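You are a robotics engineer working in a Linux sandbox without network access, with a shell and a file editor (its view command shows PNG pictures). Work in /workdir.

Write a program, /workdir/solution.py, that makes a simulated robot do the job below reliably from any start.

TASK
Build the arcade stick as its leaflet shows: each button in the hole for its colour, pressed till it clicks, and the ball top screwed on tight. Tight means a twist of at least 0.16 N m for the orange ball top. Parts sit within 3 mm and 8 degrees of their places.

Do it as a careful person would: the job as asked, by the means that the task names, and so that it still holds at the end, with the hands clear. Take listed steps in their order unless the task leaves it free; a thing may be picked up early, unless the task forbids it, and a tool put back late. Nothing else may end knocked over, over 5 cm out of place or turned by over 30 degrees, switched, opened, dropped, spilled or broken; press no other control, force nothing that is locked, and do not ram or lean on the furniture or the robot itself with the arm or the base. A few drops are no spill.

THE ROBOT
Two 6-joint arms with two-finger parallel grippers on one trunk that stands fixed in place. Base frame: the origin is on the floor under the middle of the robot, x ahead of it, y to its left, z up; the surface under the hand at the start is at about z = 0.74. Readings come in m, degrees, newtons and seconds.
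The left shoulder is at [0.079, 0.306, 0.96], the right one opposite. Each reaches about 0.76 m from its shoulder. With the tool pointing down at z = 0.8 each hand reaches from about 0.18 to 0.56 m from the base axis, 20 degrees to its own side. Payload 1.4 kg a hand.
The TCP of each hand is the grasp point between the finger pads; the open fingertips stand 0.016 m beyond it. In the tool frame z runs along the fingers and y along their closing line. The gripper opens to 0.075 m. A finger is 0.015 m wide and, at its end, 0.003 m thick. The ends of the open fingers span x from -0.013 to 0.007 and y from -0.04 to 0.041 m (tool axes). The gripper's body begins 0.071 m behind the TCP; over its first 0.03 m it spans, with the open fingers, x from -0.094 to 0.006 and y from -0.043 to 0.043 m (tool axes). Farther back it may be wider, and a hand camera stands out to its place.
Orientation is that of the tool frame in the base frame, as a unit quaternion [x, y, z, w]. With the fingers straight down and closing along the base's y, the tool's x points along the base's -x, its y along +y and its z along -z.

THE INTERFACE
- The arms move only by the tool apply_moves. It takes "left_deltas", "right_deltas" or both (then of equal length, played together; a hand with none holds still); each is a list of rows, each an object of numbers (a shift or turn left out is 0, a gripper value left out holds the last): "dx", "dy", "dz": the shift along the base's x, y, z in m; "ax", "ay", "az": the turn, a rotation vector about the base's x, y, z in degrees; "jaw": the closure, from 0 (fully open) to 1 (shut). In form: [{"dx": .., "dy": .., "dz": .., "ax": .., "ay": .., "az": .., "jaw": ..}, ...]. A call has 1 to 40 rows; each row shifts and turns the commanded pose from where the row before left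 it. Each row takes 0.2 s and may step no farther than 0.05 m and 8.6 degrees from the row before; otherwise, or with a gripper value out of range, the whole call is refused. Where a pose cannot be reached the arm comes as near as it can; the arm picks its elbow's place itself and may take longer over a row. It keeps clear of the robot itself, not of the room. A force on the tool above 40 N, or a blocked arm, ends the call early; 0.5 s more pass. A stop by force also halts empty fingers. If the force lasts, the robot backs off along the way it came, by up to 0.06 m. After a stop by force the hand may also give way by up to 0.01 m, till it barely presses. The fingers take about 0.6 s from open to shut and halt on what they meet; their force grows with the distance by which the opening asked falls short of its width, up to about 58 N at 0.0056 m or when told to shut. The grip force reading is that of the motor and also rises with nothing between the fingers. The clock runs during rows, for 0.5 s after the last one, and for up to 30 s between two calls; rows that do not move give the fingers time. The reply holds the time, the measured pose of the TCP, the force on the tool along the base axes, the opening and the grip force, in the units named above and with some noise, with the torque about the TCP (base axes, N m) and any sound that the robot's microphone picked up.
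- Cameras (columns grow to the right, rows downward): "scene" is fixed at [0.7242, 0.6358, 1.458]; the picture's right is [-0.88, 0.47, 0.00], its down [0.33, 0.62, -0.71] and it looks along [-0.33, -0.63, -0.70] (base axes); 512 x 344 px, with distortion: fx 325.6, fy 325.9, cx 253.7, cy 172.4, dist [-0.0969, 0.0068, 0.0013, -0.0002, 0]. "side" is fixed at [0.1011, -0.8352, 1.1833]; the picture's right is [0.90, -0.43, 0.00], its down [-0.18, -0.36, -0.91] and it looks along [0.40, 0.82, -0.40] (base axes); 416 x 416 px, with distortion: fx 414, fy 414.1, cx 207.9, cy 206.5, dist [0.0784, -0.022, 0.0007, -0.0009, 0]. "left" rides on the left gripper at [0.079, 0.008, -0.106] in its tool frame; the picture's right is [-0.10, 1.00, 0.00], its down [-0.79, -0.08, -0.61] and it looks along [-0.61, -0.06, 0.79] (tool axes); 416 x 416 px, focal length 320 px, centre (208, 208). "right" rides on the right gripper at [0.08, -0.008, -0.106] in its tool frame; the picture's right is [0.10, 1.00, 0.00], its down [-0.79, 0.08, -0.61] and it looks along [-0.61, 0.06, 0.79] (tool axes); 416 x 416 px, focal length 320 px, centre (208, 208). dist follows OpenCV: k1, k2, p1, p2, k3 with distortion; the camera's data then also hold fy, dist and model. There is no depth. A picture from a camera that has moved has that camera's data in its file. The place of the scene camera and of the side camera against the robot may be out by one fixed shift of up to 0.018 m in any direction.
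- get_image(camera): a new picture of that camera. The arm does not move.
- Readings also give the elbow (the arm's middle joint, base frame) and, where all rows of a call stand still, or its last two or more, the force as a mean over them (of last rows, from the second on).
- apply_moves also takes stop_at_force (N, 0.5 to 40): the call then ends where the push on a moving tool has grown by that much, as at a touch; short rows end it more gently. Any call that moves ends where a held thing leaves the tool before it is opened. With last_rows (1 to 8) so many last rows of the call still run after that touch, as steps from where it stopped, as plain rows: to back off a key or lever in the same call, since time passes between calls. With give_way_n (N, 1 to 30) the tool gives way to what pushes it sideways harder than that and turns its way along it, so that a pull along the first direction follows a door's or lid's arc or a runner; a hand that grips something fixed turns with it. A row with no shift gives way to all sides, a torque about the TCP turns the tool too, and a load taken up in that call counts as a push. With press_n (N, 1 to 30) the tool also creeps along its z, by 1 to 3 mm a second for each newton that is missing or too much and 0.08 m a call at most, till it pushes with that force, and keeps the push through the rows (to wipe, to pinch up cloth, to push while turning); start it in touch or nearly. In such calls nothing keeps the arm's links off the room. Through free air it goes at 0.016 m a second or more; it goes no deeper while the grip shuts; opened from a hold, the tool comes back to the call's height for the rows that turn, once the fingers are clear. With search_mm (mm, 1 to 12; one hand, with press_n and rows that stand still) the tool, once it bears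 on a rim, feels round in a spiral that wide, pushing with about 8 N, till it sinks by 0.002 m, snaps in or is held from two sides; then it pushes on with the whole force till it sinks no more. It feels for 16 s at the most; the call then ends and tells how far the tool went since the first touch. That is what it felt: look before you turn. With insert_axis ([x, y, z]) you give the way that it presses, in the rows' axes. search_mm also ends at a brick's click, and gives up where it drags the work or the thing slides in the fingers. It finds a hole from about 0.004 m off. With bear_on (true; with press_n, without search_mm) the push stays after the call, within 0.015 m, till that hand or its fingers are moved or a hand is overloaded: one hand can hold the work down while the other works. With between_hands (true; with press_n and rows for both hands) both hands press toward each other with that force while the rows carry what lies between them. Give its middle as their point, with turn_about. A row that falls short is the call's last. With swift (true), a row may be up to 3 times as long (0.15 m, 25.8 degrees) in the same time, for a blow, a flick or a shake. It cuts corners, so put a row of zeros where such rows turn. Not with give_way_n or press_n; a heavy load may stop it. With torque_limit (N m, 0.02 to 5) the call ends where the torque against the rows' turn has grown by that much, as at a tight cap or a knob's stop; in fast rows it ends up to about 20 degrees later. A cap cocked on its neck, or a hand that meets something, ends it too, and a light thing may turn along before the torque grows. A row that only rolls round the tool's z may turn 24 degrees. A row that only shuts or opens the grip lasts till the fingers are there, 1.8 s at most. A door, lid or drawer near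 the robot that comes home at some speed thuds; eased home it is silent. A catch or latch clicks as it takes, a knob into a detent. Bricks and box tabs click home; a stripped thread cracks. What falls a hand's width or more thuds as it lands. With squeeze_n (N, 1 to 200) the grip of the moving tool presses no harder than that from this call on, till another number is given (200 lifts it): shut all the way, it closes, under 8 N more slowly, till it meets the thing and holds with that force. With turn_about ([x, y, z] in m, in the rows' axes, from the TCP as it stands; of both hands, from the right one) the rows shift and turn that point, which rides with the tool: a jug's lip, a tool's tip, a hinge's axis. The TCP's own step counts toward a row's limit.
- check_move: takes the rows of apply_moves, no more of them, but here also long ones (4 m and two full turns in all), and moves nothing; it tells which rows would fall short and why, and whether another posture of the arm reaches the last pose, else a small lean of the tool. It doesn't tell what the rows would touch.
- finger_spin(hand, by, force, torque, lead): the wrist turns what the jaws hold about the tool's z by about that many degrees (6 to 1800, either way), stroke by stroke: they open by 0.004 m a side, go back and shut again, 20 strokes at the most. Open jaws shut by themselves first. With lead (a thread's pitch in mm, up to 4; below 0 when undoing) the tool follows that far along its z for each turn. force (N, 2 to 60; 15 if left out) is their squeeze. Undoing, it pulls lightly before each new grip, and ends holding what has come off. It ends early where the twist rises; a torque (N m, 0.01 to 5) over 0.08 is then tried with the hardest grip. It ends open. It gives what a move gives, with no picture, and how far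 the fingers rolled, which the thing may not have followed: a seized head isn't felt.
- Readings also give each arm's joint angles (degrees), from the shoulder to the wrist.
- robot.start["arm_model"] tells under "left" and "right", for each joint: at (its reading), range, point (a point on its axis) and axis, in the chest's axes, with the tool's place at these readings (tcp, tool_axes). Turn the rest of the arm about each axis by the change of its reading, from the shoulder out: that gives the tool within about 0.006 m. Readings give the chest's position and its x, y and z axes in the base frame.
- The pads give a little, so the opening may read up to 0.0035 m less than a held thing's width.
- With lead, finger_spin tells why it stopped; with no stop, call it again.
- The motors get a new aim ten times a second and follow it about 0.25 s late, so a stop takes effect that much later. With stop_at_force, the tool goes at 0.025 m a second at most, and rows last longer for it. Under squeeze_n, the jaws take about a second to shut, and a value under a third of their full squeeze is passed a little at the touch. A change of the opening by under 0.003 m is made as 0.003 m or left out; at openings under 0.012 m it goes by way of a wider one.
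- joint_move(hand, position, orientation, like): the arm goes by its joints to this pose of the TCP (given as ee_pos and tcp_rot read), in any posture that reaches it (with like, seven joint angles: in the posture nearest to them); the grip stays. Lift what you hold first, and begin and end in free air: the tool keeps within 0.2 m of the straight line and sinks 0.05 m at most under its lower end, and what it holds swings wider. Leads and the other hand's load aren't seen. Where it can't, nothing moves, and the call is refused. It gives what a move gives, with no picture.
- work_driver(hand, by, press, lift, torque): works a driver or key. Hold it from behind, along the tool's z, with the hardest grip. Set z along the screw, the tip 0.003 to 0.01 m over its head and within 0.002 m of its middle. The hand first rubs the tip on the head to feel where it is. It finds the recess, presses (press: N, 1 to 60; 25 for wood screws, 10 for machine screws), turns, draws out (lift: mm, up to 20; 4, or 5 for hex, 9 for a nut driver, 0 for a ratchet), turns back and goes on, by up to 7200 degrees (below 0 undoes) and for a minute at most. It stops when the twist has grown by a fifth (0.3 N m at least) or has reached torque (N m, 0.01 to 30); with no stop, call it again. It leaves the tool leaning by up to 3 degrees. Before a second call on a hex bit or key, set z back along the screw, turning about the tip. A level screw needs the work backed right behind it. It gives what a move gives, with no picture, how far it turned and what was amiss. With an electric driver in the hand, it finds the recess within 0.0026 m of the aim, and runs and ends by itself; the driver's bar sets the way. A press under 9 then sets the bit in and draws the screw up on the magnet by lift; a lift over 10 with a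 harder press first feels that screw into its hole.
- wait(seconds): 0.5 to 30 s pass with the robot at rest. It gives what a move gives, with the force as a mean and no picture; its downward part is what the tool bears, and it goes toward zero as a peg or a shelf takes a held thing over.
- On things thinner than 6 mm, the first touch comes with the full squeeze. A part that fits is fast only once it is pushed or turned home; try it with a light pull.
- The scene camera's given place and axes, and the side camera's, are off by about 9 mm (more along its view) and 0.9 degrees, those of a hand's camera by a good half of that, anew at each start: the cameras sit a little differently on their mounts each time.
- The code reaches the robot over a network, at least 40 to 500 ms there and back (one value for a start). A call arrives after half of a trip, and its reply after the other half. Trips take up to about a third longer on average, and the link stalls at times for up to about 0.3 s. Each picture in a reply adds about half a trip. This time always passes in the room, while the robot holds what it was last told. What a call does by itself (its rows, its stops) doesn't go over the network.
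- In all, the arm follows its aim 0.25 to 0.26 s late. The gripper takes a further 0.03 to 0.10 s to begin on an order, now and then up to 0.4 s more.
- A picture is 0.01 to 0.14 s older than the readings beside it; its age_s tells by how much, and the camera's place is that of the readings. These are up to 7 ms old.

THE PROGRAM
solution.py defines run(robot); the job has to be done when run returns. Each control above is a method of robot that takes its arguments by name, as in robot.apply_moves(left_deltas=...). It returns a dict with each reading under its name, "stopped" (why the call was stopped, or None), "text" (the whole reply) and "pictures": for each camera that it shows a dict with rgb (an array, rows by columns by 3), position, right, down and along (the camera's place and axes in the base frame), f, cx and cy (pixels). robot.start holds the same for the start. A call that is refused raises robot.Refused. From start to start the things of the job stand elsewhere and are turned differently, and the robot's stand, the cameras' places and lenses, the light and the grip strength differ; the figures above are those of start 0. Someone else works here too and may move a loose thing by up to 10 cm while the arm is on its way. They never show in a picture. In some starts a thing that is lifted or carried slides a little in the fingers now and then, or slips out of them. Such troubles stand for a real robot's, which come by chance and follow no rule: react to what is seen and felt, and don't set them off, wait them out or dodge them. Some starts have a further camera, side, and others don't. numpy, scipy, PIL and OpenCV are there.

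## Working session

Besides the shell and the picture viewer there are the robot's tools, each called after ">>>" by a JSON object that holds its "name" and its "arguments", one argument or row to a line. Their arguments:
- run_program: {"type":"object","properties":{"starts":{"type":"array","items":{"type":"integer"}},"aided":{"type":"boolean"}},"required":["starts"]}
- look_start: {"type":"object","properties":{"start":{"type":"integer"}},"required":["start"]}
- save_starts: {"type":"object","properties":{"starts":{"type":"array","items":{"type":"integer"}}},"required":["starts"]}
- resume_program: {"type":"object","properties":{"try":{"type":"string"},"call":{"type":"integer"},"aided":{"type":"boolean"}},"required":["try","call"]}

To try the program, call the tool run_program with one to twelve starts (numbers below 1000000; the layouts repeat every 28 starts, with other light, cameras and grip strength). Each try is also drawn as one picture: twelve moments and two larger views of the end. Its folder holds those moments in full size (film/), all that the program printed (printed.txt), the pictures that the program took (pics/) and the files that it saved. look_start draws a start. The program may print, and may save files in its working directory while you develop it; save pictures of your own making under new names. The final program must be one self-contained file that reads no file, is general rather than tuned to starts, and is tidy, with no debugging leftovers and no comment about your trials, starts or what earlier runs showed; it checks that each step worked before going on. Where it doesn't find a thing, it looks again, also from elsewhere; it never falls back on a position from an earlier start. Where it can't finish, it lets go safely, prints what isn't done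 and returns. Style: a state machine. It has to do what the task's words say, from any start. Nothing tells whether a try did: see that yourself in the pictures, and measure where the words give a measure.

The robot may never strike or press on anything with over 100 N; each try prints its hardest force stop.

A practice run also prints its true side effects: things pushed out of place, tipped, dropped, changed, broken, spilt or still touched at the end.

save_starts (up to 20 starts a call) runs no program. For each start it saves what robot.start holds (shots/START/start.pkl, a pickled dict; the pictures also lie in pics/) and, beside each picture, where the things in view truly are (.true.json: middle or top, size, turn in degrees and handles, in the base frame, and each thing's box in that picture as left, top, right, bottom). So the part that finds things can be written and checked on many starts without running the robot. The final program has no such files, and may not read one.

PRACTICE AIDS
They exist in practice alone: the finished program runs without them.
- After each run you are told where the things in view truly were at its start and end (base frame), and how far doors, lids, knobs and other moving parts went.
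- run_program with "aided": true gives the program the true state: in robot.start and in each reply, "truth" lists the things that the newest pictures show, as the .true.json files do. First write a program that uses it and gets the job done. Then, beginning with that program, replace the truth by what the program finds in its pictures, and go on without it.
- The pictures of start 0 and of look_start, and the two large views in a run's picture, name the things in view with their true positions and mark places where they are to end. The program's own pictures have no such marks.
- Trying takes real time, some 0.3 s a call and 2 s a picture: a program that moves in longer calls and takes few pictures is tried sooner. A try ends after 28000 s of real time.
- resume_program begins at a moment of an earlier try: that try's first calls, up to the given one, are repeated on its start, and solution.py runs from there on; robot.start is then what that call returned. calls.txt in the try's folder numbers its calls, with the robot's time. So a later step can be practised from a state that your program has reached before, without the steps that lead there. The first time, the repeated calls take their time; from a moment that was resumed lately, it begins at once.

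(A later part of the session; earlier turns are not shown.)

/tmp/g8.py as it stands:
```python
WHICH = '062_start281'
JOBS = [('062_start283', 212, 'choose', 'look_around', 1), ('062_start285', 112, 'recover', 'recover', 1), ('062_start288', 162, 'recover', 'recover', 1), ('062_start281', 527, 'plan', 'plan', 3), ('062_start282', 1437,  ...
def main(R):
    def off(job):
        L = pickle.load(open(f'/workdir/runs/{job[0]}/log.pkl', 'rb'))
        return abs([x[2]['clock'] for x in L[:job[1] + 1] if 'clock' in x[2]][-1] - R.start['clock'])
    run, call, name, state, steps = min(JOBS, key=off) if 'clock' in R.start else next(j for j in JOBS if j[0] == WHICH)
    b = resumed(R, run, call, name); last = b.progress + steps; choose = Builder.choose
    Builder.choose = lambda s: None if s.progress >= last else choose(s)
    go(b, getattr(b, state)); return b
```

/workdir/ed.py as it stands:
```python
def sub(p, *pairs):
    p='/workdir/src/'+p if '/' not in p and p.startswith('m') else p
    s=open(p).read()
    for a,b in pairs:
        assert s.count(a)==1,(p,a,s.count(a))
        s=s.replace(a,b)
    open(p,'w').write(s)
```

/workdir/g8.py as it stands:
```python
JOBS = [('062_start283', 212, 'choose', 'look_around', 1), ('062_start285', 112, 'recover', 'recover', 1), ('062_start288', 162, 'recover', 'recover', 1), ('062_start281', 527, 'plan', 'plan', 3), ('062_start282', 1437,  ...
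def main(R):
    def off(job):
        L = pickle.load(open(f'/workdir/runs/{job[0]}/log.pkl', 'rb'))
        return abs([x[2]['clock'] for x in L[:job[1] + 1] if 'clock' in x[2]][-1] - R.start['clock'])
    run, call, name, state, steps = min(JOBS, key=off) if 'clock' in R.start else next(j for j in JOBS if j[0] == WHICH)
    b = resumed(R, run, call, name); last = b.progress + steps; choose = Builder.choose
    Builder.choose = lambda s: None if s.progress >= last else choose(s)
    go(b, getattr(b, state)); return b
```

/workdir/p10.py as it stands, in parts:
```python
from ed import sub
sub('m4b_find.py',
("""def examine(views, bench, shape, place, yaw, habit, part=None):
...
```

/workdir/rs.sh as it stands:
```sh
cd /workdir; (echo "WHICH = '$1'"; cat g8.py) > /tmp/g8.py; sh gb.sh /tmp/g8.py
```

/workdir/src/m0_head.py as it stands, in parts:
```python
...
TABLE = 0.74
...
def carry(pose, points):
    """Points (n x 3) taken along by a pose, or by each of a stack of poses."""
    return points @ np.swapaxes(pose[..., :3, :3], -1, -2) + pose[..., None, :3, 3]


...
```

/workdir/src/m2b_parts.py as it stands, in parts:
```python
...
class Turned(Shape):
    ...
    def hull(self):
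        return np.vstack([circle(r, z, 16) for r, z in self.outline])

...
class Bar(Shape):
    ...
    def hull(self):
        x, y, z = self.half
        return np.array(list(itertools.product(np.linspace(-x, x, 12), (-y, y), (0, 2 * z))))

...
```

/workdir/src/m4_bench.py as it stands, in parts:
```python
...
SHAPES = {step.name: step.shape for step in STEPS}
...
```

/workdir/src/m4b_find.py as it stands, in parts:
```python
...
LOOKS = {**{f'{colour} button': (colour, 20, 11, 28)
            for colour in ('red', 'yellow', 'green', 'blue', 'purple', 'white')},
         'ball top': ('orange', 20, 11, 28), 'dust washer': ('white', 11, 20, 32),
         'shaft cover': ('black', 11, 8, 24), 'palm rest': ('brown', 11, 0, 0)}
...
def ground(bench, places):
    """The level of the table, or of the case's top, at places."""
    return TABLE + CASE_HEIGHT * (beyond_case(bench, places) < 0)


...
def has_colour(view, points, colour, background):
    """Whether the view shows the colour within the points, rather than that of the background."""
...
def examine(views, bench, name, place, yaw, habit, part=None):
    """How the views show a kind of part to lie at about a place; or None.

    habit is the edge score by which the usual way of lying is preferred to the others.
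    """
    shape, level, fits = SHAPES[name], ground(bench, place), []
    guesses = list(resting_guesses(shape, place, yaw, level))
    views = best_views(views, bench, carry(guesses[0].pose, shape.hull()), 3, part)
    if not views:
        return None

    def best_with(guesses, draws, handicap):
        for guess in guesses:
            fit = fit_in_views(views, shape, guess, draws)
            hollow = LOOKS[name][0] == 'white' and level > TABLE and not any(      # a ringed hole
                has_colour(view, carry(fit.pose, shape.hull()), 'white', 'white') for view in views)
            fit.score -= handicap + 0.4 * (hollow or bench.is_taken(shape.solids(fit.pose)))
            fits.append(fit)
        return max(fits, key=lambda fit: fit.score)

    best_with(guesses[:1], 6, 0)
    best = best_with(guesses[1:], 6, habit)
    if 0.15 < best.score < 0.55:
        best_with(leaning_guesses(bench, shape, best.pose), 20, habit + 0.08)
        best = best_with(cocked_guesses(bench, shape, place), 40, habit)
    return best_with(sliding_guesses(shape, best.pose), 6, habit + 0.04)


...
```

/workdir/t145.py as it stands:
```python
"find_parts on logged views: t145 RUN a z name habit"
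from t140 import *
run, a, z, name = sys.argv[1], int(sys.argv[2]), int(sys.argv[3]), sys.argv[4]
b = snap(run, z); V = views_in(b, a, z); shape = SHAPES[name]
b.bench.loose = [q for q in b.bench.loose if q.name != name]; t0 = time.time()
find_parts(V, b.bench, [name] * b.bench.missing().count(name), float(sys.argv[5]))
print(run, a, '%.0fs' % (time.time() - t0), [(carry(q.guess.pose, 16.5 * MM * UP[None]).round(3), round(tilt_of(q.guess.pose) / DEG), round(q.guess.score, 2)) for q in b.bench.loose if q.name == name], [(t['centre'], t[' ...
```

View /workdir/v/a.png

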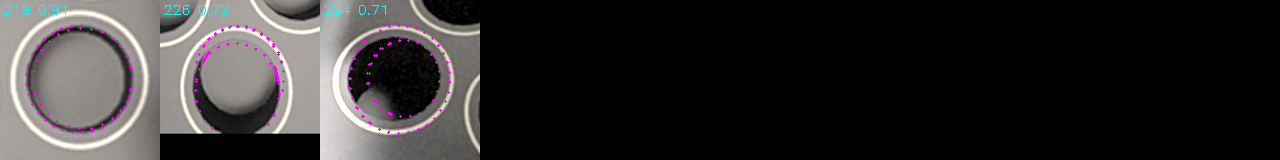

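```bash
cd /workdir && cat > p11.py <<'EOF'
from ed import sub
sub('m4b_find.py',
("""            hollow = LOOKS[name][0] == 'white' and level > TABLE and not any(      # a ringed hole
                has_colour(view, carry(fit.pose, shape.hull()), 'white', 'white') for view in views)
""", """            outline = carry(fit.pose, shape.hull())
            hollow = among_rings and np.mean([has_colour(view, outline, 'white', 'white')
                                              for view in views]) <= 0.5
"""),
("""    shape, level, fits = SHAPES[name], ground(bench, place), []
""", """    shape, level, fits = SHAPES[name], ground(bench, place), []
    among_rings = LOOKS[name][0] == 'white' and level > TABLE      # whose holes look like it
"""))
EOF
python3 p11.py; python3 lint.py; OMP_NUM_THREADS=1 python3 t148.py A2.pkl A1.pkl; OMP_NUM_THREADS=1 python3 t145.py 066_start285 211 222 'white button' 0.04; cp -r src old/src_ctx16b; sh gb.sh g4.py
```

```text
unused globals {'run', '_', 'button_step'}
unused attrs set()
unused methods set()
long [] trailing [] lines 2884 blank3 0
ok 39 of 59 mean true 0.581 false 0.108 time 1.7
066_start285 211 5s [(array([[ 0.497, -0.301,  0.754]]), 83, np.float64(0.41))] [([0.498, -0.3, 0.753], 83)]
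```

>>> {"name": "run_program", "arguments": {
  "starts": [289,290,291,292,293,294,295,296],
  "aided": true
}}

```text
start 289: the program ran to its end; ended at 2542 s after 1041 calls; force stops 0; side effects: none; picture: runs/069_start289/film.png
truly, at the start (base frame, m): grey arcade stick case middle [0.515, -0.08, 0.789], turned -90.0 degrees; black shaft cover middle [0.493, 0.109, 0.755], turned 47.0 degrees; white dust washer middle [0.638, 0.174, 0.755], turned -104.0 degrees; wooden palm rest middle [0.57, 0.357, 0.748], turned 170.0 degrees; red arcade button middle [0.303, -0.357, 0.756], turned -168.0 degrees; yellow arcade button middle [0.363, 0.137, 0.756], turned 125.0 degrees; green arcade button middle [0.772, -0.265, 0.756], turned -127.0 degrees; blue arcade button middle [0.687, -0.207, 0.756], turned 122.0 degrees; green arcade button middle [0.462, 0.164, 0.756], turned 80.0 degrees; blue arcade button middle [0.369, -0.09, 0.756], turned -107.0 degrees; red arcade button middle [0.538, -0.267, 0.756], turned -83.0 degrees; yellow arcade button middle [0.367, 0.01, 0.756], turned -99.0 degrees; small white arcade button middle [0.565, -0.355, 0.756], turned 153.0 degrees; small purple arcade button middle [0.313, -0.116, 0.756], turned 176.0 degrees; orange ball top middle [0.667, -0.013, 0.756], turned -91.0 degrees; black pickup middle [0.48, -0.54, 0.757], turned -90.0 degrees
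truly, at the end (base frame, m): grey arcade stick case middle [0.515, -0.08, 0.789], turned -90.0 degrees; black shaft cover middle [0.493, 0.109, 0.755], turned 47.0 degrees; white dust washer middle [0.638, 0.174, 0.755], turned -104.0 degrees; wooden palm rest middle [0.57, 0.357, 0.748], turned 170.0 degrees; red arcade button middle [0.303, -0.357, 0.756], turned -168.0 degrees; yellow arcade button middle [0.363, 0.137, 0.756], turned 125.0 degrees; green arcade button middle [0.549, -0.157, 0.791], turned -94.0 degrees; blue arcade button middle [0.714, -0.023, 0.756], turned 36.0 degrees; green arcade button middle [0.495, -0.075, 0.791], turned 56.0 degrees; blue arcade button middle [0.541, -0.198, 0.791], turned -127.0 degrees; red arcade button middle [0.537, -0.075, 0.791], turned 131.0 degrees; yellow arcade button middle [0.549, -0.116, 0.791], turned -65.0 degrees; small white arcade button middle [0.592, 0.045, 0.791], turned -167.0 degrees; small purple arcade button middle [0.592, -0.02, 0.791], turned 152.0 degrees; orange ball top middle [0.667, -0.013, 0.756], turned -91.0 degrees; black pickup middle [0.48, -0.54, 0.757], turned -90.0 degrees
DROP blue button 240 [ 0.65 -0.21  0.85]
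Setback: the right arm dropped.
Setback: the blue button is not to be seen.
Setback: the blue button is out of reach.
Setback: the fingers have missed the blue button.
Setback: the fingers have missed the blue button.
Setback: the blue button is not where it was seen.
Setback: the blue button is not where it was seen.
Setback: the blue button is not to be seen.
Setback: the blue button is out of reach.
Setback: the blue button is out of reach.
Setback: the blue button is out of reach.
Setback: the fingers have missed the blue button.
Setback: the blue button is out of reach.
Setback: the blue button is out of reach.
Not done: blue button, red button, yellow button, shaft cover, dust washer, ball top, palm rest.
calls 1039 clock 2542 real 1018 MB [274] setbacks {5: 1, 7: 13} off: ['blue button 89/0', 'red button 87/0', 'yellow button 96/0', 'shaft cover 116/0']; worst of the rest 0.5 []

start 290: the program ran to its end; ended at 2421 s after 929 calls; force stops 0; side effects: none; picture: runs/069_start290/film.png
truly, at the start (base frame, m): grey arcade stick case middle [0.37, -0.136, 0.789], turned 3.0 degrees; black shaft cover middle [0.562, 0.023, 0.755], turned -62.0 degrees; white dust washer middle [0.538, 0.179, 0.755], turned -93.0 degrees; wooden palm rest middle [0.59, 0.338, 0.748], turned 177.0 degrees; red arcade button middle [0.57, -0.33, 0.756], turned -150.0 degrees; yellow arcade button middle [0.568, -0.041, 0.756], turned 61.0 degrees; green arcade button middle [0.494, -0.29, 0.756], turned 86.0 degrees; blue arcade button middle [0.399, -0.358, 0.756], turned 62.0 degrees; green arcade button middle [0.381, 0.21, 0.756], turned 18.0 degrees; blue arcade button middle [0.367, -0.44, 0.756], turned -42.0 degrees; red arcade button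 middle [0.619, -0.162, 0.756], turned 104.0 degrees; yellow arcade button middle [0.636, -0.051, 0.756], turned 51.0 degrees; small white arcade button middle [0.343, -0.306, 0.756], turned 105.0 degrees; small purple arcade button middle [0.498, 0.036, 0.756], turned 150.0 degrees; orange ball top middle [0.409, 0.014, 0.756], turned -179.0 degrees; black pickup middle [0.48, -0.54, 0.757], turned -90.0 degrees
truly, at the end (base frame, m): grey arcade stick case middle [0.37, -0.136, 0.789], turned 3.0 degrees; black shaft cover middle [0.274, -0.127, 0.811], turned -98.0 degrees; white dust washer middle [0.273, -0.127, 0.797], turned 12.0 degrees; wooden palm rest middle [0.374, -0.21, 0.804], turned -176.0 degrees; red arcade button middle [0.447, -0.139, 0.791], turned -95.0 degrees; yellow arcade button middle [0.404, -0.1, 0.791], turned 110.0 degrees; green arcade button middle [0.445, -0.097, 0.791], turned 107.0 degrees; blue arcade button middle [0.486, -0.103, 0.791], turned 34.0 degrees; green arcade button middle [0.366, -0.156, 0.791], turned -23.0 degrees; blue arcade button middle [0.407, -0.142, 0.791], turned -61.0 degrees; red arcade button middle [0.364, -0.114, 0.791], turned 122.0 degrees; yellow arcade button middle [0.489, -0.145, 0.791], turned 36.0 degrees; small white arcade button middle [0.241, -0.067, 0.791], turned 169.0 degrees; small purple arcade button middle [0.306, -0.063, 0.791], turned 22.0 degrees; orange ball top middle [0.274, -0.127, 0.845], turned 63.0 degrees; black pickup middle [0.48, -0.54, 0.757], turned -90.0 degrees
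Setback: the white button is not where it was seen.
DROP yellow button 196 [ 0.54 -0.05  0.86]
Setback: the right arm dropped.
Setback: the yellow button is not where it was seen.
DROP blue button 460 [ 0.42 -0.31  0.86]
Setback: the right arm dropped.
DROP ball top 627 [ 0.35 -0.07  0.87]
Setback: the right arm dropped.
DROP palm rest 838 [ 0.37 -0.1   0.9 ]
Setback: the right arm dropped.
The arcade stick is built.
calls 927 clock 2420 real 964 MB [217] setbacks {0: 1, 3: 2, 7: 1, 12: 1, 13: 1} off: []; worst of the rest 1.7 [[63.0], [63.0], [63.0]]

start 291: the program ran to its end; ended at 1742 s after 700 calls; force stops 0; side effects: none; picture: runs/069_start291/film.png
truly, at the start (base frame, m): grey arcade stick case middle [0.482, -0.118, 0.789], turned -175.0 degrees; black shaft cover middle [0.397, 0.103, 0.755], turned -126.0 degrees; white dust washer middle [0.599, 0.181, 0.755], turned -81.0 degrees; wooden palm rest middle [0.355, 0.339, 0.748], turned -176.0 degrees; red arcade button middle [0.479, -0.337, 0.756], turned 56.0 degrees; yellow arcade button middle [0.446, 0.053, 0.756], turned -165.0 degrees; green arcade button middle [0.504, -0.27, 0.756], turned 43.0 degrees; blue arcade button middle [0.313, -0.309, 0.756], turned -179.0 degrees; green arcade button middle [0.552, 0.042, 0.756], turned 83.0 degrees; blue arcade button middle [0.383, -0.303, 0.756], turned -16.0 degrees; red arcade button middle [0.619, -0.308, 0.756], turned -18.0 degrees; yellow arcade button middle [0.393, 0.174, 0.756], turned -47.0 degrees; small white arcade button middle [0.284, -0.391, 0.756], turned -167.0 degrees; small purple arcade button middle [0.297, 0.074, 0.756], turned -111.0 degrees; orange ball top middle [0.359, 0.056, 0.756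], turned 106.0 degrees; black pickup middle [0.43, -0.54, 0.757], turned -90.0 degrees
truly, at the end (base frame, m): grey arcade stick case middle [0.482, -0.118, 0.789], turned -175.0 degrees; black shaft cover middle [0.578, -0.125, 0.811], turned 92.0 degrees; white dust washer middle [0.577, -0.125, 0.797], turned -56.0 degrees; wooden palm rest middle [0.475, -0.045, 0.804], turned -176.0 degrees; red arcade button middle [0.489, -0.14, 0.791], turned 150.0 degrees; yellow arcade button middle [0.449, -0.155, 0.791], turned 176.0 degrees; green arcade button middle [0.408, -0.159, 0.791], turned 93.0 degrees; blue arcade button middle [0.446, -0.113, 0.791], turned -124.0 degrees; green arcade button middle [0.485, -0.098, 0.791], turned 63.0 degrees; blue arcade button middle [0.367, -0.154, 0.791], turned 139.0 degrees; red arcade button middle [0.405, -0.117, 0.791], turned 29.0 degrees; yellow arcade button middle [0.363, -0.112, 0.791], turned -78.0 degrees; small white arcade button middle [0.613, -0.185, 0.791], turned -88.0 degrees; small purple arcade button middle [0.548, -0.19, 0.791], turned -154.0 degrees; orange ball top middle [0.578, -0.126, 0.845], turned 121.0 degrees; black pickup middle [0.43, -0.54, 0.757], turned -90.0 degrees
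DROP blue button 232 [ 0.38 -0.21  0.86]
Setback: the right arm dropped.
DROP yellow button 370 [0.41 0.04 0.87]
Setback: the left arm dropped.
DROP shaft cover 437 [ 0.5  -0.01  0.85]
Setback: the right arm dropped.
DROP ball top 530 [0.44 0.   0.83]
Setback: the right arm dropped.
The arcade stick is built.
calls 698 clock 1741 real 708 MB [216] setbacks {5: 1, 9: 1, 10: 1, 12: 1} off: []; worst of the rest 1.4 [[126.0], [120.0], [121.0]]

start 292: the program ran to its end; ended at 1760 s after 705 calls; force stops 0; side effects: none; picture: runs/069_start292/film.png
truly, at the start (base frame, m): grey arcade stick case middle [0.38, 0.005, 0.789], turned -89.0 degrees; black shaft cover middle [0.511, 0.148, 0.755], turned 116.0 degrees; white dust washer middle [0.544, 0.244, 0.755], turned -96.0 degrees; wooden palm rest middle [0.459, 0.374, 0.748], turned 0.0 degrees; red arcade button middle [0.638, 0.029, 0.756], turned 99.0 degrees; yellow arcade button middle [0.303, 0.218, 0.756], turned -150.0 degrees; green arcade button middle [0.516, -0.292, 0.756], turned 139.0 degrees; blue arcade button middle [0.352, -0.215, 0.756], turned -92.0 degrees; green arcade button middle [0.302, 0.284, 0.756], turned 102.0 degrees; blue arcade button middle [0.428, -0.241, 0.756], turned -106.0 degrees; red arcade button middle [0.534, -0.057, 0.756], turned 48.0 degrees; yellow arcade button middle [0.566, 0.098, 0.756], turned -30.0 degrees; small white arcade button middle [0.647, -0.087, 0.756], turned 28.0 degrees; small purple arcade button middle [0.497, 0.469, 0.756], turned 129.0 degrees; orange ball top middle [0.64, 0.088, 0.756], turned 19.0 degrees; black pickup middle [0.43, -0.44, 0.757], turned -90.0 degrees
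truly, at the end (base frame, m): grey arcade stick case middle [0.38, 0.005, 0.789], turned -89.0 degrees; black shaft cover middle [0.393, 0.1, 0.811], turned 61.0 degrees; white dust washer middle [0.393, 0.1, 0.797], turned -110.0 degrees; wooden palm rest middle [0.305, 0.004, 0.804], turned -89.0 degrees; red arcade button middle [0.373, -0.072, 0.791], turned 72.0 degrees; yellow arcade button middle [0.365, -0.113, 0.791], turned 172.0 degrees; green arcade button middle [0.415, -0.072, 0.791], turned 172.0 degrees; blue arcade button middle [0.407, -0.113, 0.791], turned -74.0 degrees; green arcade button middle [0.359, 0.01, 0.791], turned 66.0 degrees; blue arcade button middle [0.372, -0.031, 0.791], turned -138.0 degrees; red arcade button middle [0.401, 0.01, 0.791], turned 60.0 degrees; yellow arcade button middle [0.414, -0.031, 0.791], turned -53.0 degrees; small white arcade button middle [0.455, 0.131, 0.791], turned 54.0 degrees; small purple arcade button middle [0.456, 0.066, 0.791], turned 63.0 degrees; orange ball top middle [0.393, 0.1, 0.845], turned 38.0 degrees; silver pickup middle [0.43, -0.515, 0.757], turned -90.0 degrees
DROP yellow button 199 [ 0.43 -0.03  0.89]
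Setback: the left arm dropped.
DROP yellow button 378 [0.32 0.18 0.89]
Setback: the left arm dropped.
DROP dust washer 464 [0.47 0.15 0.86]
Setback: the left arm dropped.
Setback: the hand does not get at the ball top.
DROP palm rest 639 [0.39 0.11 0.91]
Setback: the left arm dropped.
The arcade stick is built.
calls 703 clock 1759 real 774 MB [199] setbacks {3: 1, 9: 1, 11: 1, 12: 1, 13: 1} off: []; worst of the rest 1.3 [[38.0], [38.0], [38.0]]

start 293: the program ran to its end; ended at 2335 s after 964 calls; force stops 0; side effects: none; picture: runs/069_start293/film.png
truly, at the start (base frame, m): grey arcade stick case middle [0.472, -0.093, 0.789], turned 4.0 degrees; black shaft cover middle [0.729, 0.115, 0.755], turned -16.0 degrees; white dust washer middle [0.633, 0.125, 0.755], turned -90.0 degrees; wooden palm rest middle [0.4, 0.278, 0.748], turned -30.0 degrees; red arcade button middle [0.539, -0.372, 0.756], turned 5.0 degrees; yellow arcade button middle [0.313, 0.086, 0.756], turned 127.0 degrees; green arcade button middle [0.313, -0.297, 0.756], turned 116.0 degrees; blue arcade button middle [0.628, -0.362, 0.756], turned 119.0 degrees; green arcade button middle [0.679, -0.193, 0.756], turned -56.0 degrees; blue arcade button middle [0.379, -0.258, 0.756], turned 56.0 degrees; red arcade button middle [0.387, -0.481, 0.756], turned -31.0 degrees; yellow arcade button middle [0.673, 0.003, 0.756], turned 164.0 degrees; small white arcade button middle [0.308, -0.362, 0.756], turned -108.0 degrees; small purple arcade button middle [0.425, 0.058, 0.756], turned 36.0 degrees; orange ball top middle [0.733, 0.195, 0.756], turned 14.0 degrees; black pickup middle [0.48, -0.59, 0.757], turned -90.0 degrees
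truly, at the end (base frame, m): grey arcade stick case middle [0.44, -0.102, 0.789], turned 7.0 degrees; black shaft cover middle [0.344, -0.098, 0.811], turned -53.0 degrees; white dust washer middle [0.344, -0.098, 0.797], turned 18.0 degrees; wooden palm rest middle [0.448, -0.175, 0.804], turned 7.0 degrees; red arcade button middle [0.432, -0.081, 0.791], turned 29.0 degrees; yellow arcade button middle [0.559, -0.104, 0.791], turned 166.0 degrees; green arcade button middle [0.437, -0.122, 0.791], turned 166.0 degrees; blue arcade button middle [0.476, -0.105, 0.791], turned 168.0 degrees; green arcade button middle [0.512, -0.059, 0.791], turned -37.0 degrees; blue arcade button middle [0.554, -0.062, 0.791], turned -47.0 degrees; red arcade button middle [0.517, -0.101, 0.791], turned 48.0 degrees; yellow arcade button middle [0.471, -0.064, 0.791], turned 148.0 degrees; small white arcade button middle [0.306, -0.04, 0.791], turned 122.0 degrees; small purple arcade button middle [0.371, -0.033, 0.791], turned 50.0 degrees; orange ball top middle [0.344, -0.098, 0.845], turned -28.0 degrees; black pickup middle [0.48, -0.59, 0.757], turned -90.0 degrees
DROP white button 110 [ 0.36 -0.28  0.88]
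Setback: the right arm dropped.
DROP blue button 321 [ 0.46 -0.2   0.88]
Setback: the right arm dropped.
DROP shaft cover 523 [ 0.34 -0.08  0.89]
Setback: the right arm dropped.
DROP dust washer 593 [ 0.45 -0.05  0.88]
Setback: the left arm dropped.
Setback: the fingers have missed the dust washer.
DROP ball top 734 [0.35 0.04 0.83]
Setback: the right arm dropped.
DROP palm rest 896 [0.35 0.03 0.88]
Setback: the right arm dropped.
The arcade stick is built.
calls 962 clock 2335 real 967 MB [218] setbacks {0: 1, 5: 1, 10: 1, 11: 2, 12: 1, 13: 1} off: []; worst of the rest 1.2 [[-28.0], [-28.0], [-28.0]]

start 294: the program ran to its end; ended at 3217 s after 1222 calls; force stops 0; side effects: none; picture: runs/069_start294/film.png
truly, at the start (base frame, m): grey arcade stick case middle [0.465, -0.13, 0.789], turned -90.0 degrees; black shaft cover middle [0.493, 0.15, 0.747], turned 58.0 degrees; white dust washer middle [0.593, 0.122, 0.755], turned -119.0 degrees; wooden palm rest middle [0.364, 0.29, 0.748], turned 3.0 degrees; red arcade button middle [0.376, -0.419, 0.756], turned -106.0 degrees; yellow arcade button middle [0.414, 0.091, 0.756], turned -102.0 degrees; green arcade button middle [0.623, -0.425, 0.756], turned -7.0 degrees; blue arcade button middle [0.62, -0.09, 0.756], turned -170.0 degrees; green arcade button middle [0.263, 0.039, 0.756], turned 173.0 degrees; blue arcade button middle [0.607, -0.169, 0.756], turned 178.0 degrees; red arcade button middle [0.566, -0.34, 0.756], turned -65.0 degrees; yellow arcade button middle [0.397, 0.176, 0.756], turned -99.0 degrees; small white arcade button middle [0.625, -0.284, 0.756], turned -31.0 degrees; small purple arcade button middle [0.243, -0.029, 0.756], turned -38.0 degrees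; orange ball top middle [0.264, -0.094, 0.756], turned -80.0 degrees; lever parts board middle [0.569, 0.136, 0.747], turned -119.0 degrees
truly, at the end (base frame, m): grey arcade stick case middle [0.465, -0.13, 0.789], turned -90.0 degrees; black shaft cover middle [0.48, -0.035, 0.811], turned 6.0 degrees; white dust washer middle [0.481, -0.035, 0.797], turned -151.0 degrees; wooden palm rest middle [0.391, -0.129, 0.804], turned -90.0 degrees; red arcade button middle [0.457, -0.207, 0.791], turned -129.0 degrees; yellow arcade button middle [0.499, -0.166, 0.791], turned 66.0 degrees; green arcade button middle [0.499, -0.207, 0.791], turned 43.0 degrees; blue arcade button middle [0.457, -0.166, 0.791], turned -147.0 degrees; green arcade button middle [0.445, -0.125, 0.791], turned 137.0 degrees; blue arcade button middle [0.491, -0.248, 0.791], turned 121.0 degrees; red arcade button middle [0.487, -0.125, 0.791], turned 47.0 degrees; yellow arcade button middle [0.449, -0.248, 0.791], turned -122.0 degrees; small white arcade button middle [0.542, -0.005, 0.791], turned 0.0 degrees; small purple arcade button middle [0.542, -0.07, 0.791], turned 13.0 degrees; orange ball top middle [0.48, -0.035, 0.845], turned 104.0 degrees; black pickup middle [0.43, -0.59, 0.757], turned -90.0 degrees
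DROP purple button 132 [0.29 0.01 0.87]
Setback: the right arm dropped.
Setback: the purple button is not where it was seen.
DROP yellow button 347 [0.39 0.06 0.87]
Setback: the right arm dropped.
Setback: the right arm stopped in row 6 (right hand): the held thing left the tool; the commanded pose is now the measured one.
Setback: the blue button is out of reach.
Setback: the fingers have missed the blue button.
DROP shaft cover 894 [0.35 0.08 0.85]
Setback: the right arm dropped.
DROP dust washer 979 [ 0.47 -0.04  0.91]
Setback: the left arm dropped.
DROP ball top 1054 [ 0.32 -0.04  0.84]
Setback: the right arm dropped.
The arcade stick is built.
calls 1220 clock 3216 real 1235 MB [249] setbacks {1: 2, 3: 1, 5: 3, 10: 1, 11: 1, 12: 1} off: []; worst of the rest 1.1 [[104.0], [104.0]]

start 295: the program ran to its end; ended at 2175 s after 828 calls; force stops 0; side effects: none; picture: runs/069_start295/film.png
truly, at the start (base frame, m): grey arcade stick case middle [0.383, 0.25, 0.789], turned 41.0 degrees; black shaft cover middle [0.476, 0.467, 0.755], turned -16.0 degrees; white dust washer middle [0.422, 0.577, 0.755], turned -32.0 degrees; wooden palm rest middle [0.158, 0.725, 0.748], turned -142.0 degrees; red arcade button middle [0.509, 0.05, 0.756], turned -105.0 degrees; yellow arcade button middle [0.227, 0.488, 0.756], turned -9.0 degrees; green arcade button middle [0.611, 0.051, 0.756], turned -148.0 degrees; blue arcade button middle [0.6, 0.169, 0.756], turned -110.0 degrees; green arcade button middle [0.282, 0.371, 0.756], turned -44.0 degrees; blue arcade button middle [0.574, 0.001, 0.756], turned -9.0 degrees; red arcade button middle [0.541, 0.461, 0.756], turned -130.0 degrees; yellow arcade button middle [0.139, 0.509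, 0.756], turned 63.0 degrees; small white arcade button middle [0.687, 0.295, 0.756], turned -118.0 degrees; small purple arcade button middle [0.29, 0.608, 0.756], turned 74.0 degrees; orange ball top middle [0.603, 0.343, 0.756], turned 67.0 degrees; lever parts board middle [0.407, 0.553, 0.747], turned -32.0 degrees
truly, at the end (base frame, m): grey arcade stick case middle [0.383, 0.25, 0.789], turned 41.0 degrees; black shaft cover middle [0.302, 0.198, 0.811], turned -62.0 degrees; white dust washer middle [0.301, 0.198, 0.797], turned -37.0 degrees; wooden palm rest middle [0.432, 0.194, 0.804], turned -138.0 degrees; red arcade button middle [0.365, 0.263, 0.791], turned 173.0 degrees; yellow arcade button middle [0.388, 0.299, 0.791], turned -76.0 degrees; green arcade button middle [0.393, 0.232, 0.791], turned -134.0 degrees; blue arcade button middle [0.455, 0.348, 0.791], turned -90.0 degrees; green arcade button middle [0.419, 0.326, 0.791], turned -92.0 degrees; blue arcade button middle [0.416, 0.268, 0.791], turned -25.0 degrees; red arcade button middle [0.446, 0.295, 0.791], turned 121.0 degrees; yellow arcade button middle [0.482, 0.316, 0.791], turned -7.0 degrees; small white arcade button middle [0.239, 0.225, 0.791], turned 173.0 degrees; small purple arcade button middle [0.287, 0.268, 0.791], turned 13.0 degrees; orange ball top middle [0.302, 0.198, 0.845], turned 88.0 degrees; lever parts board middle [0.407, 0.554, 0.747], turned -32.0 degrees
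Setback: the green button is not where it was seen.
DROP blue button 299 [0.53 0.15 0.85]
Setback: the left arm dropped.
DROP yellow button 402 [0.21 0.52 0.84]
Setback: the left arm dropped.
Setback: the case is not where it was seen.
DROP shaft cover 500 [0.47 0.4  0.88]
Setback: the left arm dropped.
DROP ball top 601 [0.51 0.27 0.86]
Setback: the left arm dropped.
DROP palm rest 739 [0.41 0.49 0.85]
Setback: the left arm dropped.
Setback: the palm rest is not where it was seen.
The arcade stick is built.
calls 826 clock 2173 real 880 MB [219] setbacks {4: 1, 7: 1, 9: 2, 10: 1, 12: 1, 13: 2} off: []; worst of the rest 1.5 [[88.0], [88.0], [88.0]]

start 296: the program ran to its end; ended at 3950 s after 1438 calls; force stops 0; side effects: none; picture: runs/069_start296/film.png
truly, at the start (base frame, m): grey arcade stick case middle [0.504, 0.02, 0.789], turned 36.0 degrees; black shaft cover middle [0.697, 0.269, 0.755], turned -41.0 degrees; white dust washer middle [0.633, 0.275, 0.755], turned -90.0 degrees; wooden palm rest middle [0.669, 0.504, 0.748], turned -170.0 degrees; red arcade button middle [0.281, -0.307, 0.756], turned 15.0 degrees; yellow arcade button middle [0.607, 0.382, 0.756], turned 23.0 degrees; green arcade button middle [0.323, -0.217, 0.756], turned 153.0 degrees; blue arcade button middle [0.573, -0.281, 0.756], turned 16.0 degrees; green arcade button middle [0.288, 0.362, 0.756], turned 22.0 degrees; blue arcade button middle [0.442, -0.339, 0.756], turned 41.0 degrees; red arcade button middle [0.413, -0.251, 0.756], turned -64.0 degrees; yellow arcade button middle [0.266, 0.163, 0.756], turned 47.0 degrees; small white arcade button middle [0.505, -0.254, 0.756], turned 2.0 degrees; small purple arcade button middle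 [0.495, 0.391, 0.756], turned -101.0 degrees; orange ball top middle [0.47, 0.248, 0.756], turned 75.0 degrees; silver pickup middle [0.48, -0.515, 0.757], turned -90.0 degrees
truly, at the end (base frame, m): grey arcade stick case middle [0.504, 0.02, 0.789], turned 36.0 degrees; black shaft cover middle [0.418, -0.024, 0.811], turned -114.0 degrees; white dust washer middle [0.419, -0.024, 0.797], turned -60.0 degrees; wooden palm rest middle [0.547, -0.04, 0.804], turned -144.0 degrees; red arcade button middle [0.571, 0.059, 0.791], turned 92.0 degrees; yellow arcade button middle [0.609, 0.077, 0.791], turned -6.0 degrees; green arcade button middle [0.512, 0.001, 0.791], turned 48.0 degrees; blue arcade button middle [0.584, 0.111, 0.791], turned 53.0 degrees; green arcade button middle [0.546, 0.093, 0.791], turned -130.0 degrees; blue arcade button middle [0.538, 0.035, 0.791], turned 133.0 degrees; red arcade button middle [0.487, 0.035, 0.791], turned -34.0 degrees; yellow arcade button middle [0.513, 0.069, 0.791], turned -69.0 degrees; small white arcade button middle [0.358, 0.008, 0.791], turned 41.0 degrees; small purple arcade button middle [0.41, 0.047, 0.791], turned -148.0 degrees; orange ball top middle [0.419, -0.024, 0.845], turned 76.0 degrees; silver pickup middle [0.48, -0.515, 0.757], turned -90.0 degrees
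DROP yellow button 184 [0.4  0.11 0.85]
Setback: the left arm dropped.
DROP blue button 318 [ 0.45 -0.32  0.86]
Setback: the right arm dropped.
Setback: the hand does not get at the red button.
DROP shaft cover 472 [ 0.43 -0.06  0.89]
Setback: the right arm dropped.
Setback: the hand does not get at the dust washer.
DROP dust washer 565 [0.6  0.19 0.83]
Setback: the left arm dropped.
Setback: the hand does not get at the dust washer.
Setback: the fingers have missed the dust washer.
DROP ball top 693 [0.46 0.08 0.86]
Setback: the left arm dropped.
Setback: the ball top does not go in.
Setback: the ball top does not go in.
Setback: the palm rest is not where it was seen.
Setback: the palm rest is not where it was seen.
Setback: the palm rest is not where it was seen.
Setback: the palm rest is out of reach.
Setback: the palm rest is out of reach.
Setback: the palm rest is out of reach.
DROP palm rest 1294 [0.46 0.03 0.9 ]
Setback: the right arm dropped.
The arcade stick is built.
calls 1436 clock 3949 real 1448 MB [265] setbacks {3: 1, 7: 1, 8: 1, 10: 1, 11: 4, 12: 3, 13: 7} off: []; worst of the rest 1.0 [[76.0], [76.0], [76.0]]
```

```bash
cd /workdir && ls src && wc -l src/m*.py && python3 lint.py
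```

```text
m0_head.py
m1_arm.py
m2_see.py
m2b_parts.py
m2c_search.py
m3_plan.py
m4_bench.py
m4b_find.py
m5_hand.py
m6_builder.py
   187 src/m0_head.py
   333 src/m1_arm.py
   345 src/m2_see.py
   269 src/m2b_parts.py
    75 src/m2c_search.py
   312 src/m3_plan.py
   101 src/m4_bench.py
   488 src/m4b_find.py
   359 src/m5_hand.py
   414 src/m6_builder.py
  2883 total
unused globals {'button_step', '_', 'run'}
unused attrs set()
unused methods set()
long [] trailing [] lines 2884 blank3 0
```

```bash
cd /workdir && ls runs | tail -12 && grep -v colour runs/069_start296/trace.txt | cut -c1-200 | head -80
```

```text
065_start281
066_start285
067_start288
068_start282
069_start289
069_start290
069_start291
069_start292
069_start293
069_start294
069_start295
069_start296
0-60 look_around 37s  
60-65 find_case 10s  
65-95 calibrate 36s  
95-95 choose 0s  === white button 
95-95 plan 3s  right cost 2.3 lean 0 direct
95-106 pick 13s 0.76/0.8 0.78/1.2 0.79/1.1 
106-114 bring 7s 0.51/1.1 0.50/0.6 0.50/0.5 
114-115 inspect 1s 0.71/0.9 0.75/3.1 
115-119 press 3s  
119-119 choose 0s  === purple button 
119-119 plan 1s  left cost 2.4 lean 0 direct
119-130 pick 8s 0.78/0.4 0.82/0.3 0.78/0.8 
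130-138 bring 6s 0.42/2.0 0.45/1.8 0.45/1.7 
138-143 inspect 5s 0.65/1.4 0.75/4.0 0.54/0.7 0.70/3.4 0.68/0.5 0.72/3.7 
143-147 press 3s  
147-147 choose 0s  === red button 
147-147 plan 1s  right cost 4.6 lean 20 direct
147-158 pick 9s 0.68/1.7 0.61/1.0 0.58/1.0 
158-166 bring 8s 0.51/1.3 0.52/1.1 0.52/1.1 
166-167 inspect 1s 0.66/0.6 0.69/3.6 
167-171 press 3s  
171-171 choose 0s  === yellow button 
171-171 plan 1s  left cost 3.3 lean 0 direct
171-182 pick 9s 0.63/0.6 0.62/0.9 0.51/1.2 
182-184 bring 2s  SETBACK the left arm dropped
184-187 recover 1s  
187-190 reassess 2s  
190-206 search 16s 0.57/1.4 0.29/1.3 0.56/2.2 0.27/1.0 0.23/1.4 0.53/1.6 
206-206 choose 0s  === yellow button 
206-206 plan 1s  left cost 3.3 lean 0 direct
206-215 pick 5s 0.64/0.5 0.62/1.8 0.50/0.3 
215-223 bring 7s 0.71/0.9 0.70/0.6 0.70/0.6 
223-224 inspect 1s 0.80/0.7 0.79/3.4 
224-228 press 3s  
228-228 choose 0s  === green button 
228-228 plan 1s  left cost 4.5 lean 5 direct
228-237 pick 6s 0.81/0.4 0.79/1.0 0.74/0.6 
237-246 bring 10s 0.63/1.2 0.63/0.9 0.63/1.1 
246-247 inspect 1s 0.71/1.2 0.70/3.2 
247-251 press 3s  
251-251 choose 0s  === blue button 
251-251 plan 1s  right cost 10.4 lean 50 direct
251-262 pick 8s 0.68/1.4 0.46/0.8 0.34/0.8 
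262-272 bring 11s 0.46/2.1 0.45/1.5 0.48/1.8 
272-273 inspect 1s 0.59/0.9 0.49/3.2 
273-280 press 6s  
280-280 choose 0s  === green button 
280-280 plan 1s  right cost 4.9 lean 10 direct
280-291 pick 8s 0.80/0.3 0.80/2.0 0.78/1.2 
291-299 bring 7s 0.74/1.1 0.74/0.6 0.74/0.5 
299-300 inspect 1s 0.84/2.1 0.84/2.0 
300-304 press 3s  
304-304 choose 0s  === blue button 
304-304 plan 1s  right cost 7.6 lean 35 direct
304-316 pick 8s 0.67/1.3 0.61/0.9 0.59/1.7 0.56/1.2 
316-318 bring 1s  SETBACK the right arm dropped
318-321 recover 1s  
321-324 reassess 2s  
324-340 search 16s 0.52/1.6 0.34/1.2 0.63/2.2 0.41/2.0 0.63/1.1 0.40/2.1 
340-340 choose 0s  === blue button 
340-344 study 6s 0.24/1.9 0.21/1.2 0.51/2.5 0.62/0.5 0.52/1.1 0.62/0.6 
344-344 plan 1s  right cost 10.2 lean 37 direct
344-355 pick 6s 0.60/0.7 0.57/2.1 0.56/1.1 0.54/0.5 
355-363 bring 6s 0.41/2.6 0.40/0.9 0.40/1.3 
363-364 inspect 1s 0.53/0.7 0.39/1.6 
364-368 press 3s  
368-368 choose 0s  === red button 
368-368 plan 1s  left cost 8.4 lean 40 direct
368-383 pick 10s 0.70/0.8 0.71/1.0 0.65/0.6 0.60/1.3 0.65/0.5 0.61/1.0 SETBACK the hand does not get at the red button
383-386 recover 1s  
386-388 reassess 2s  
388-388 choose 0s  === red button 
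388-388 plan 1s  left cost 9.8 lean 45 direct
388-397 pick 6s 0.72/1.0 0.68/0.8 0.64/0.6 
397-407 bring 11s 0.55/0.8 0.55/0.5 0.55/0.3 
407-408 inspect 1s 0.51/0.5 0.52/3.3 
408-412 press 3s  
412-412 choose 0s  === yellow button 
412-412 plan 0s  left cost 6.3 lean 30 direct
412-421 pick 5s 0.52/0.3 0.54/1.2 0.58/1.1 
```

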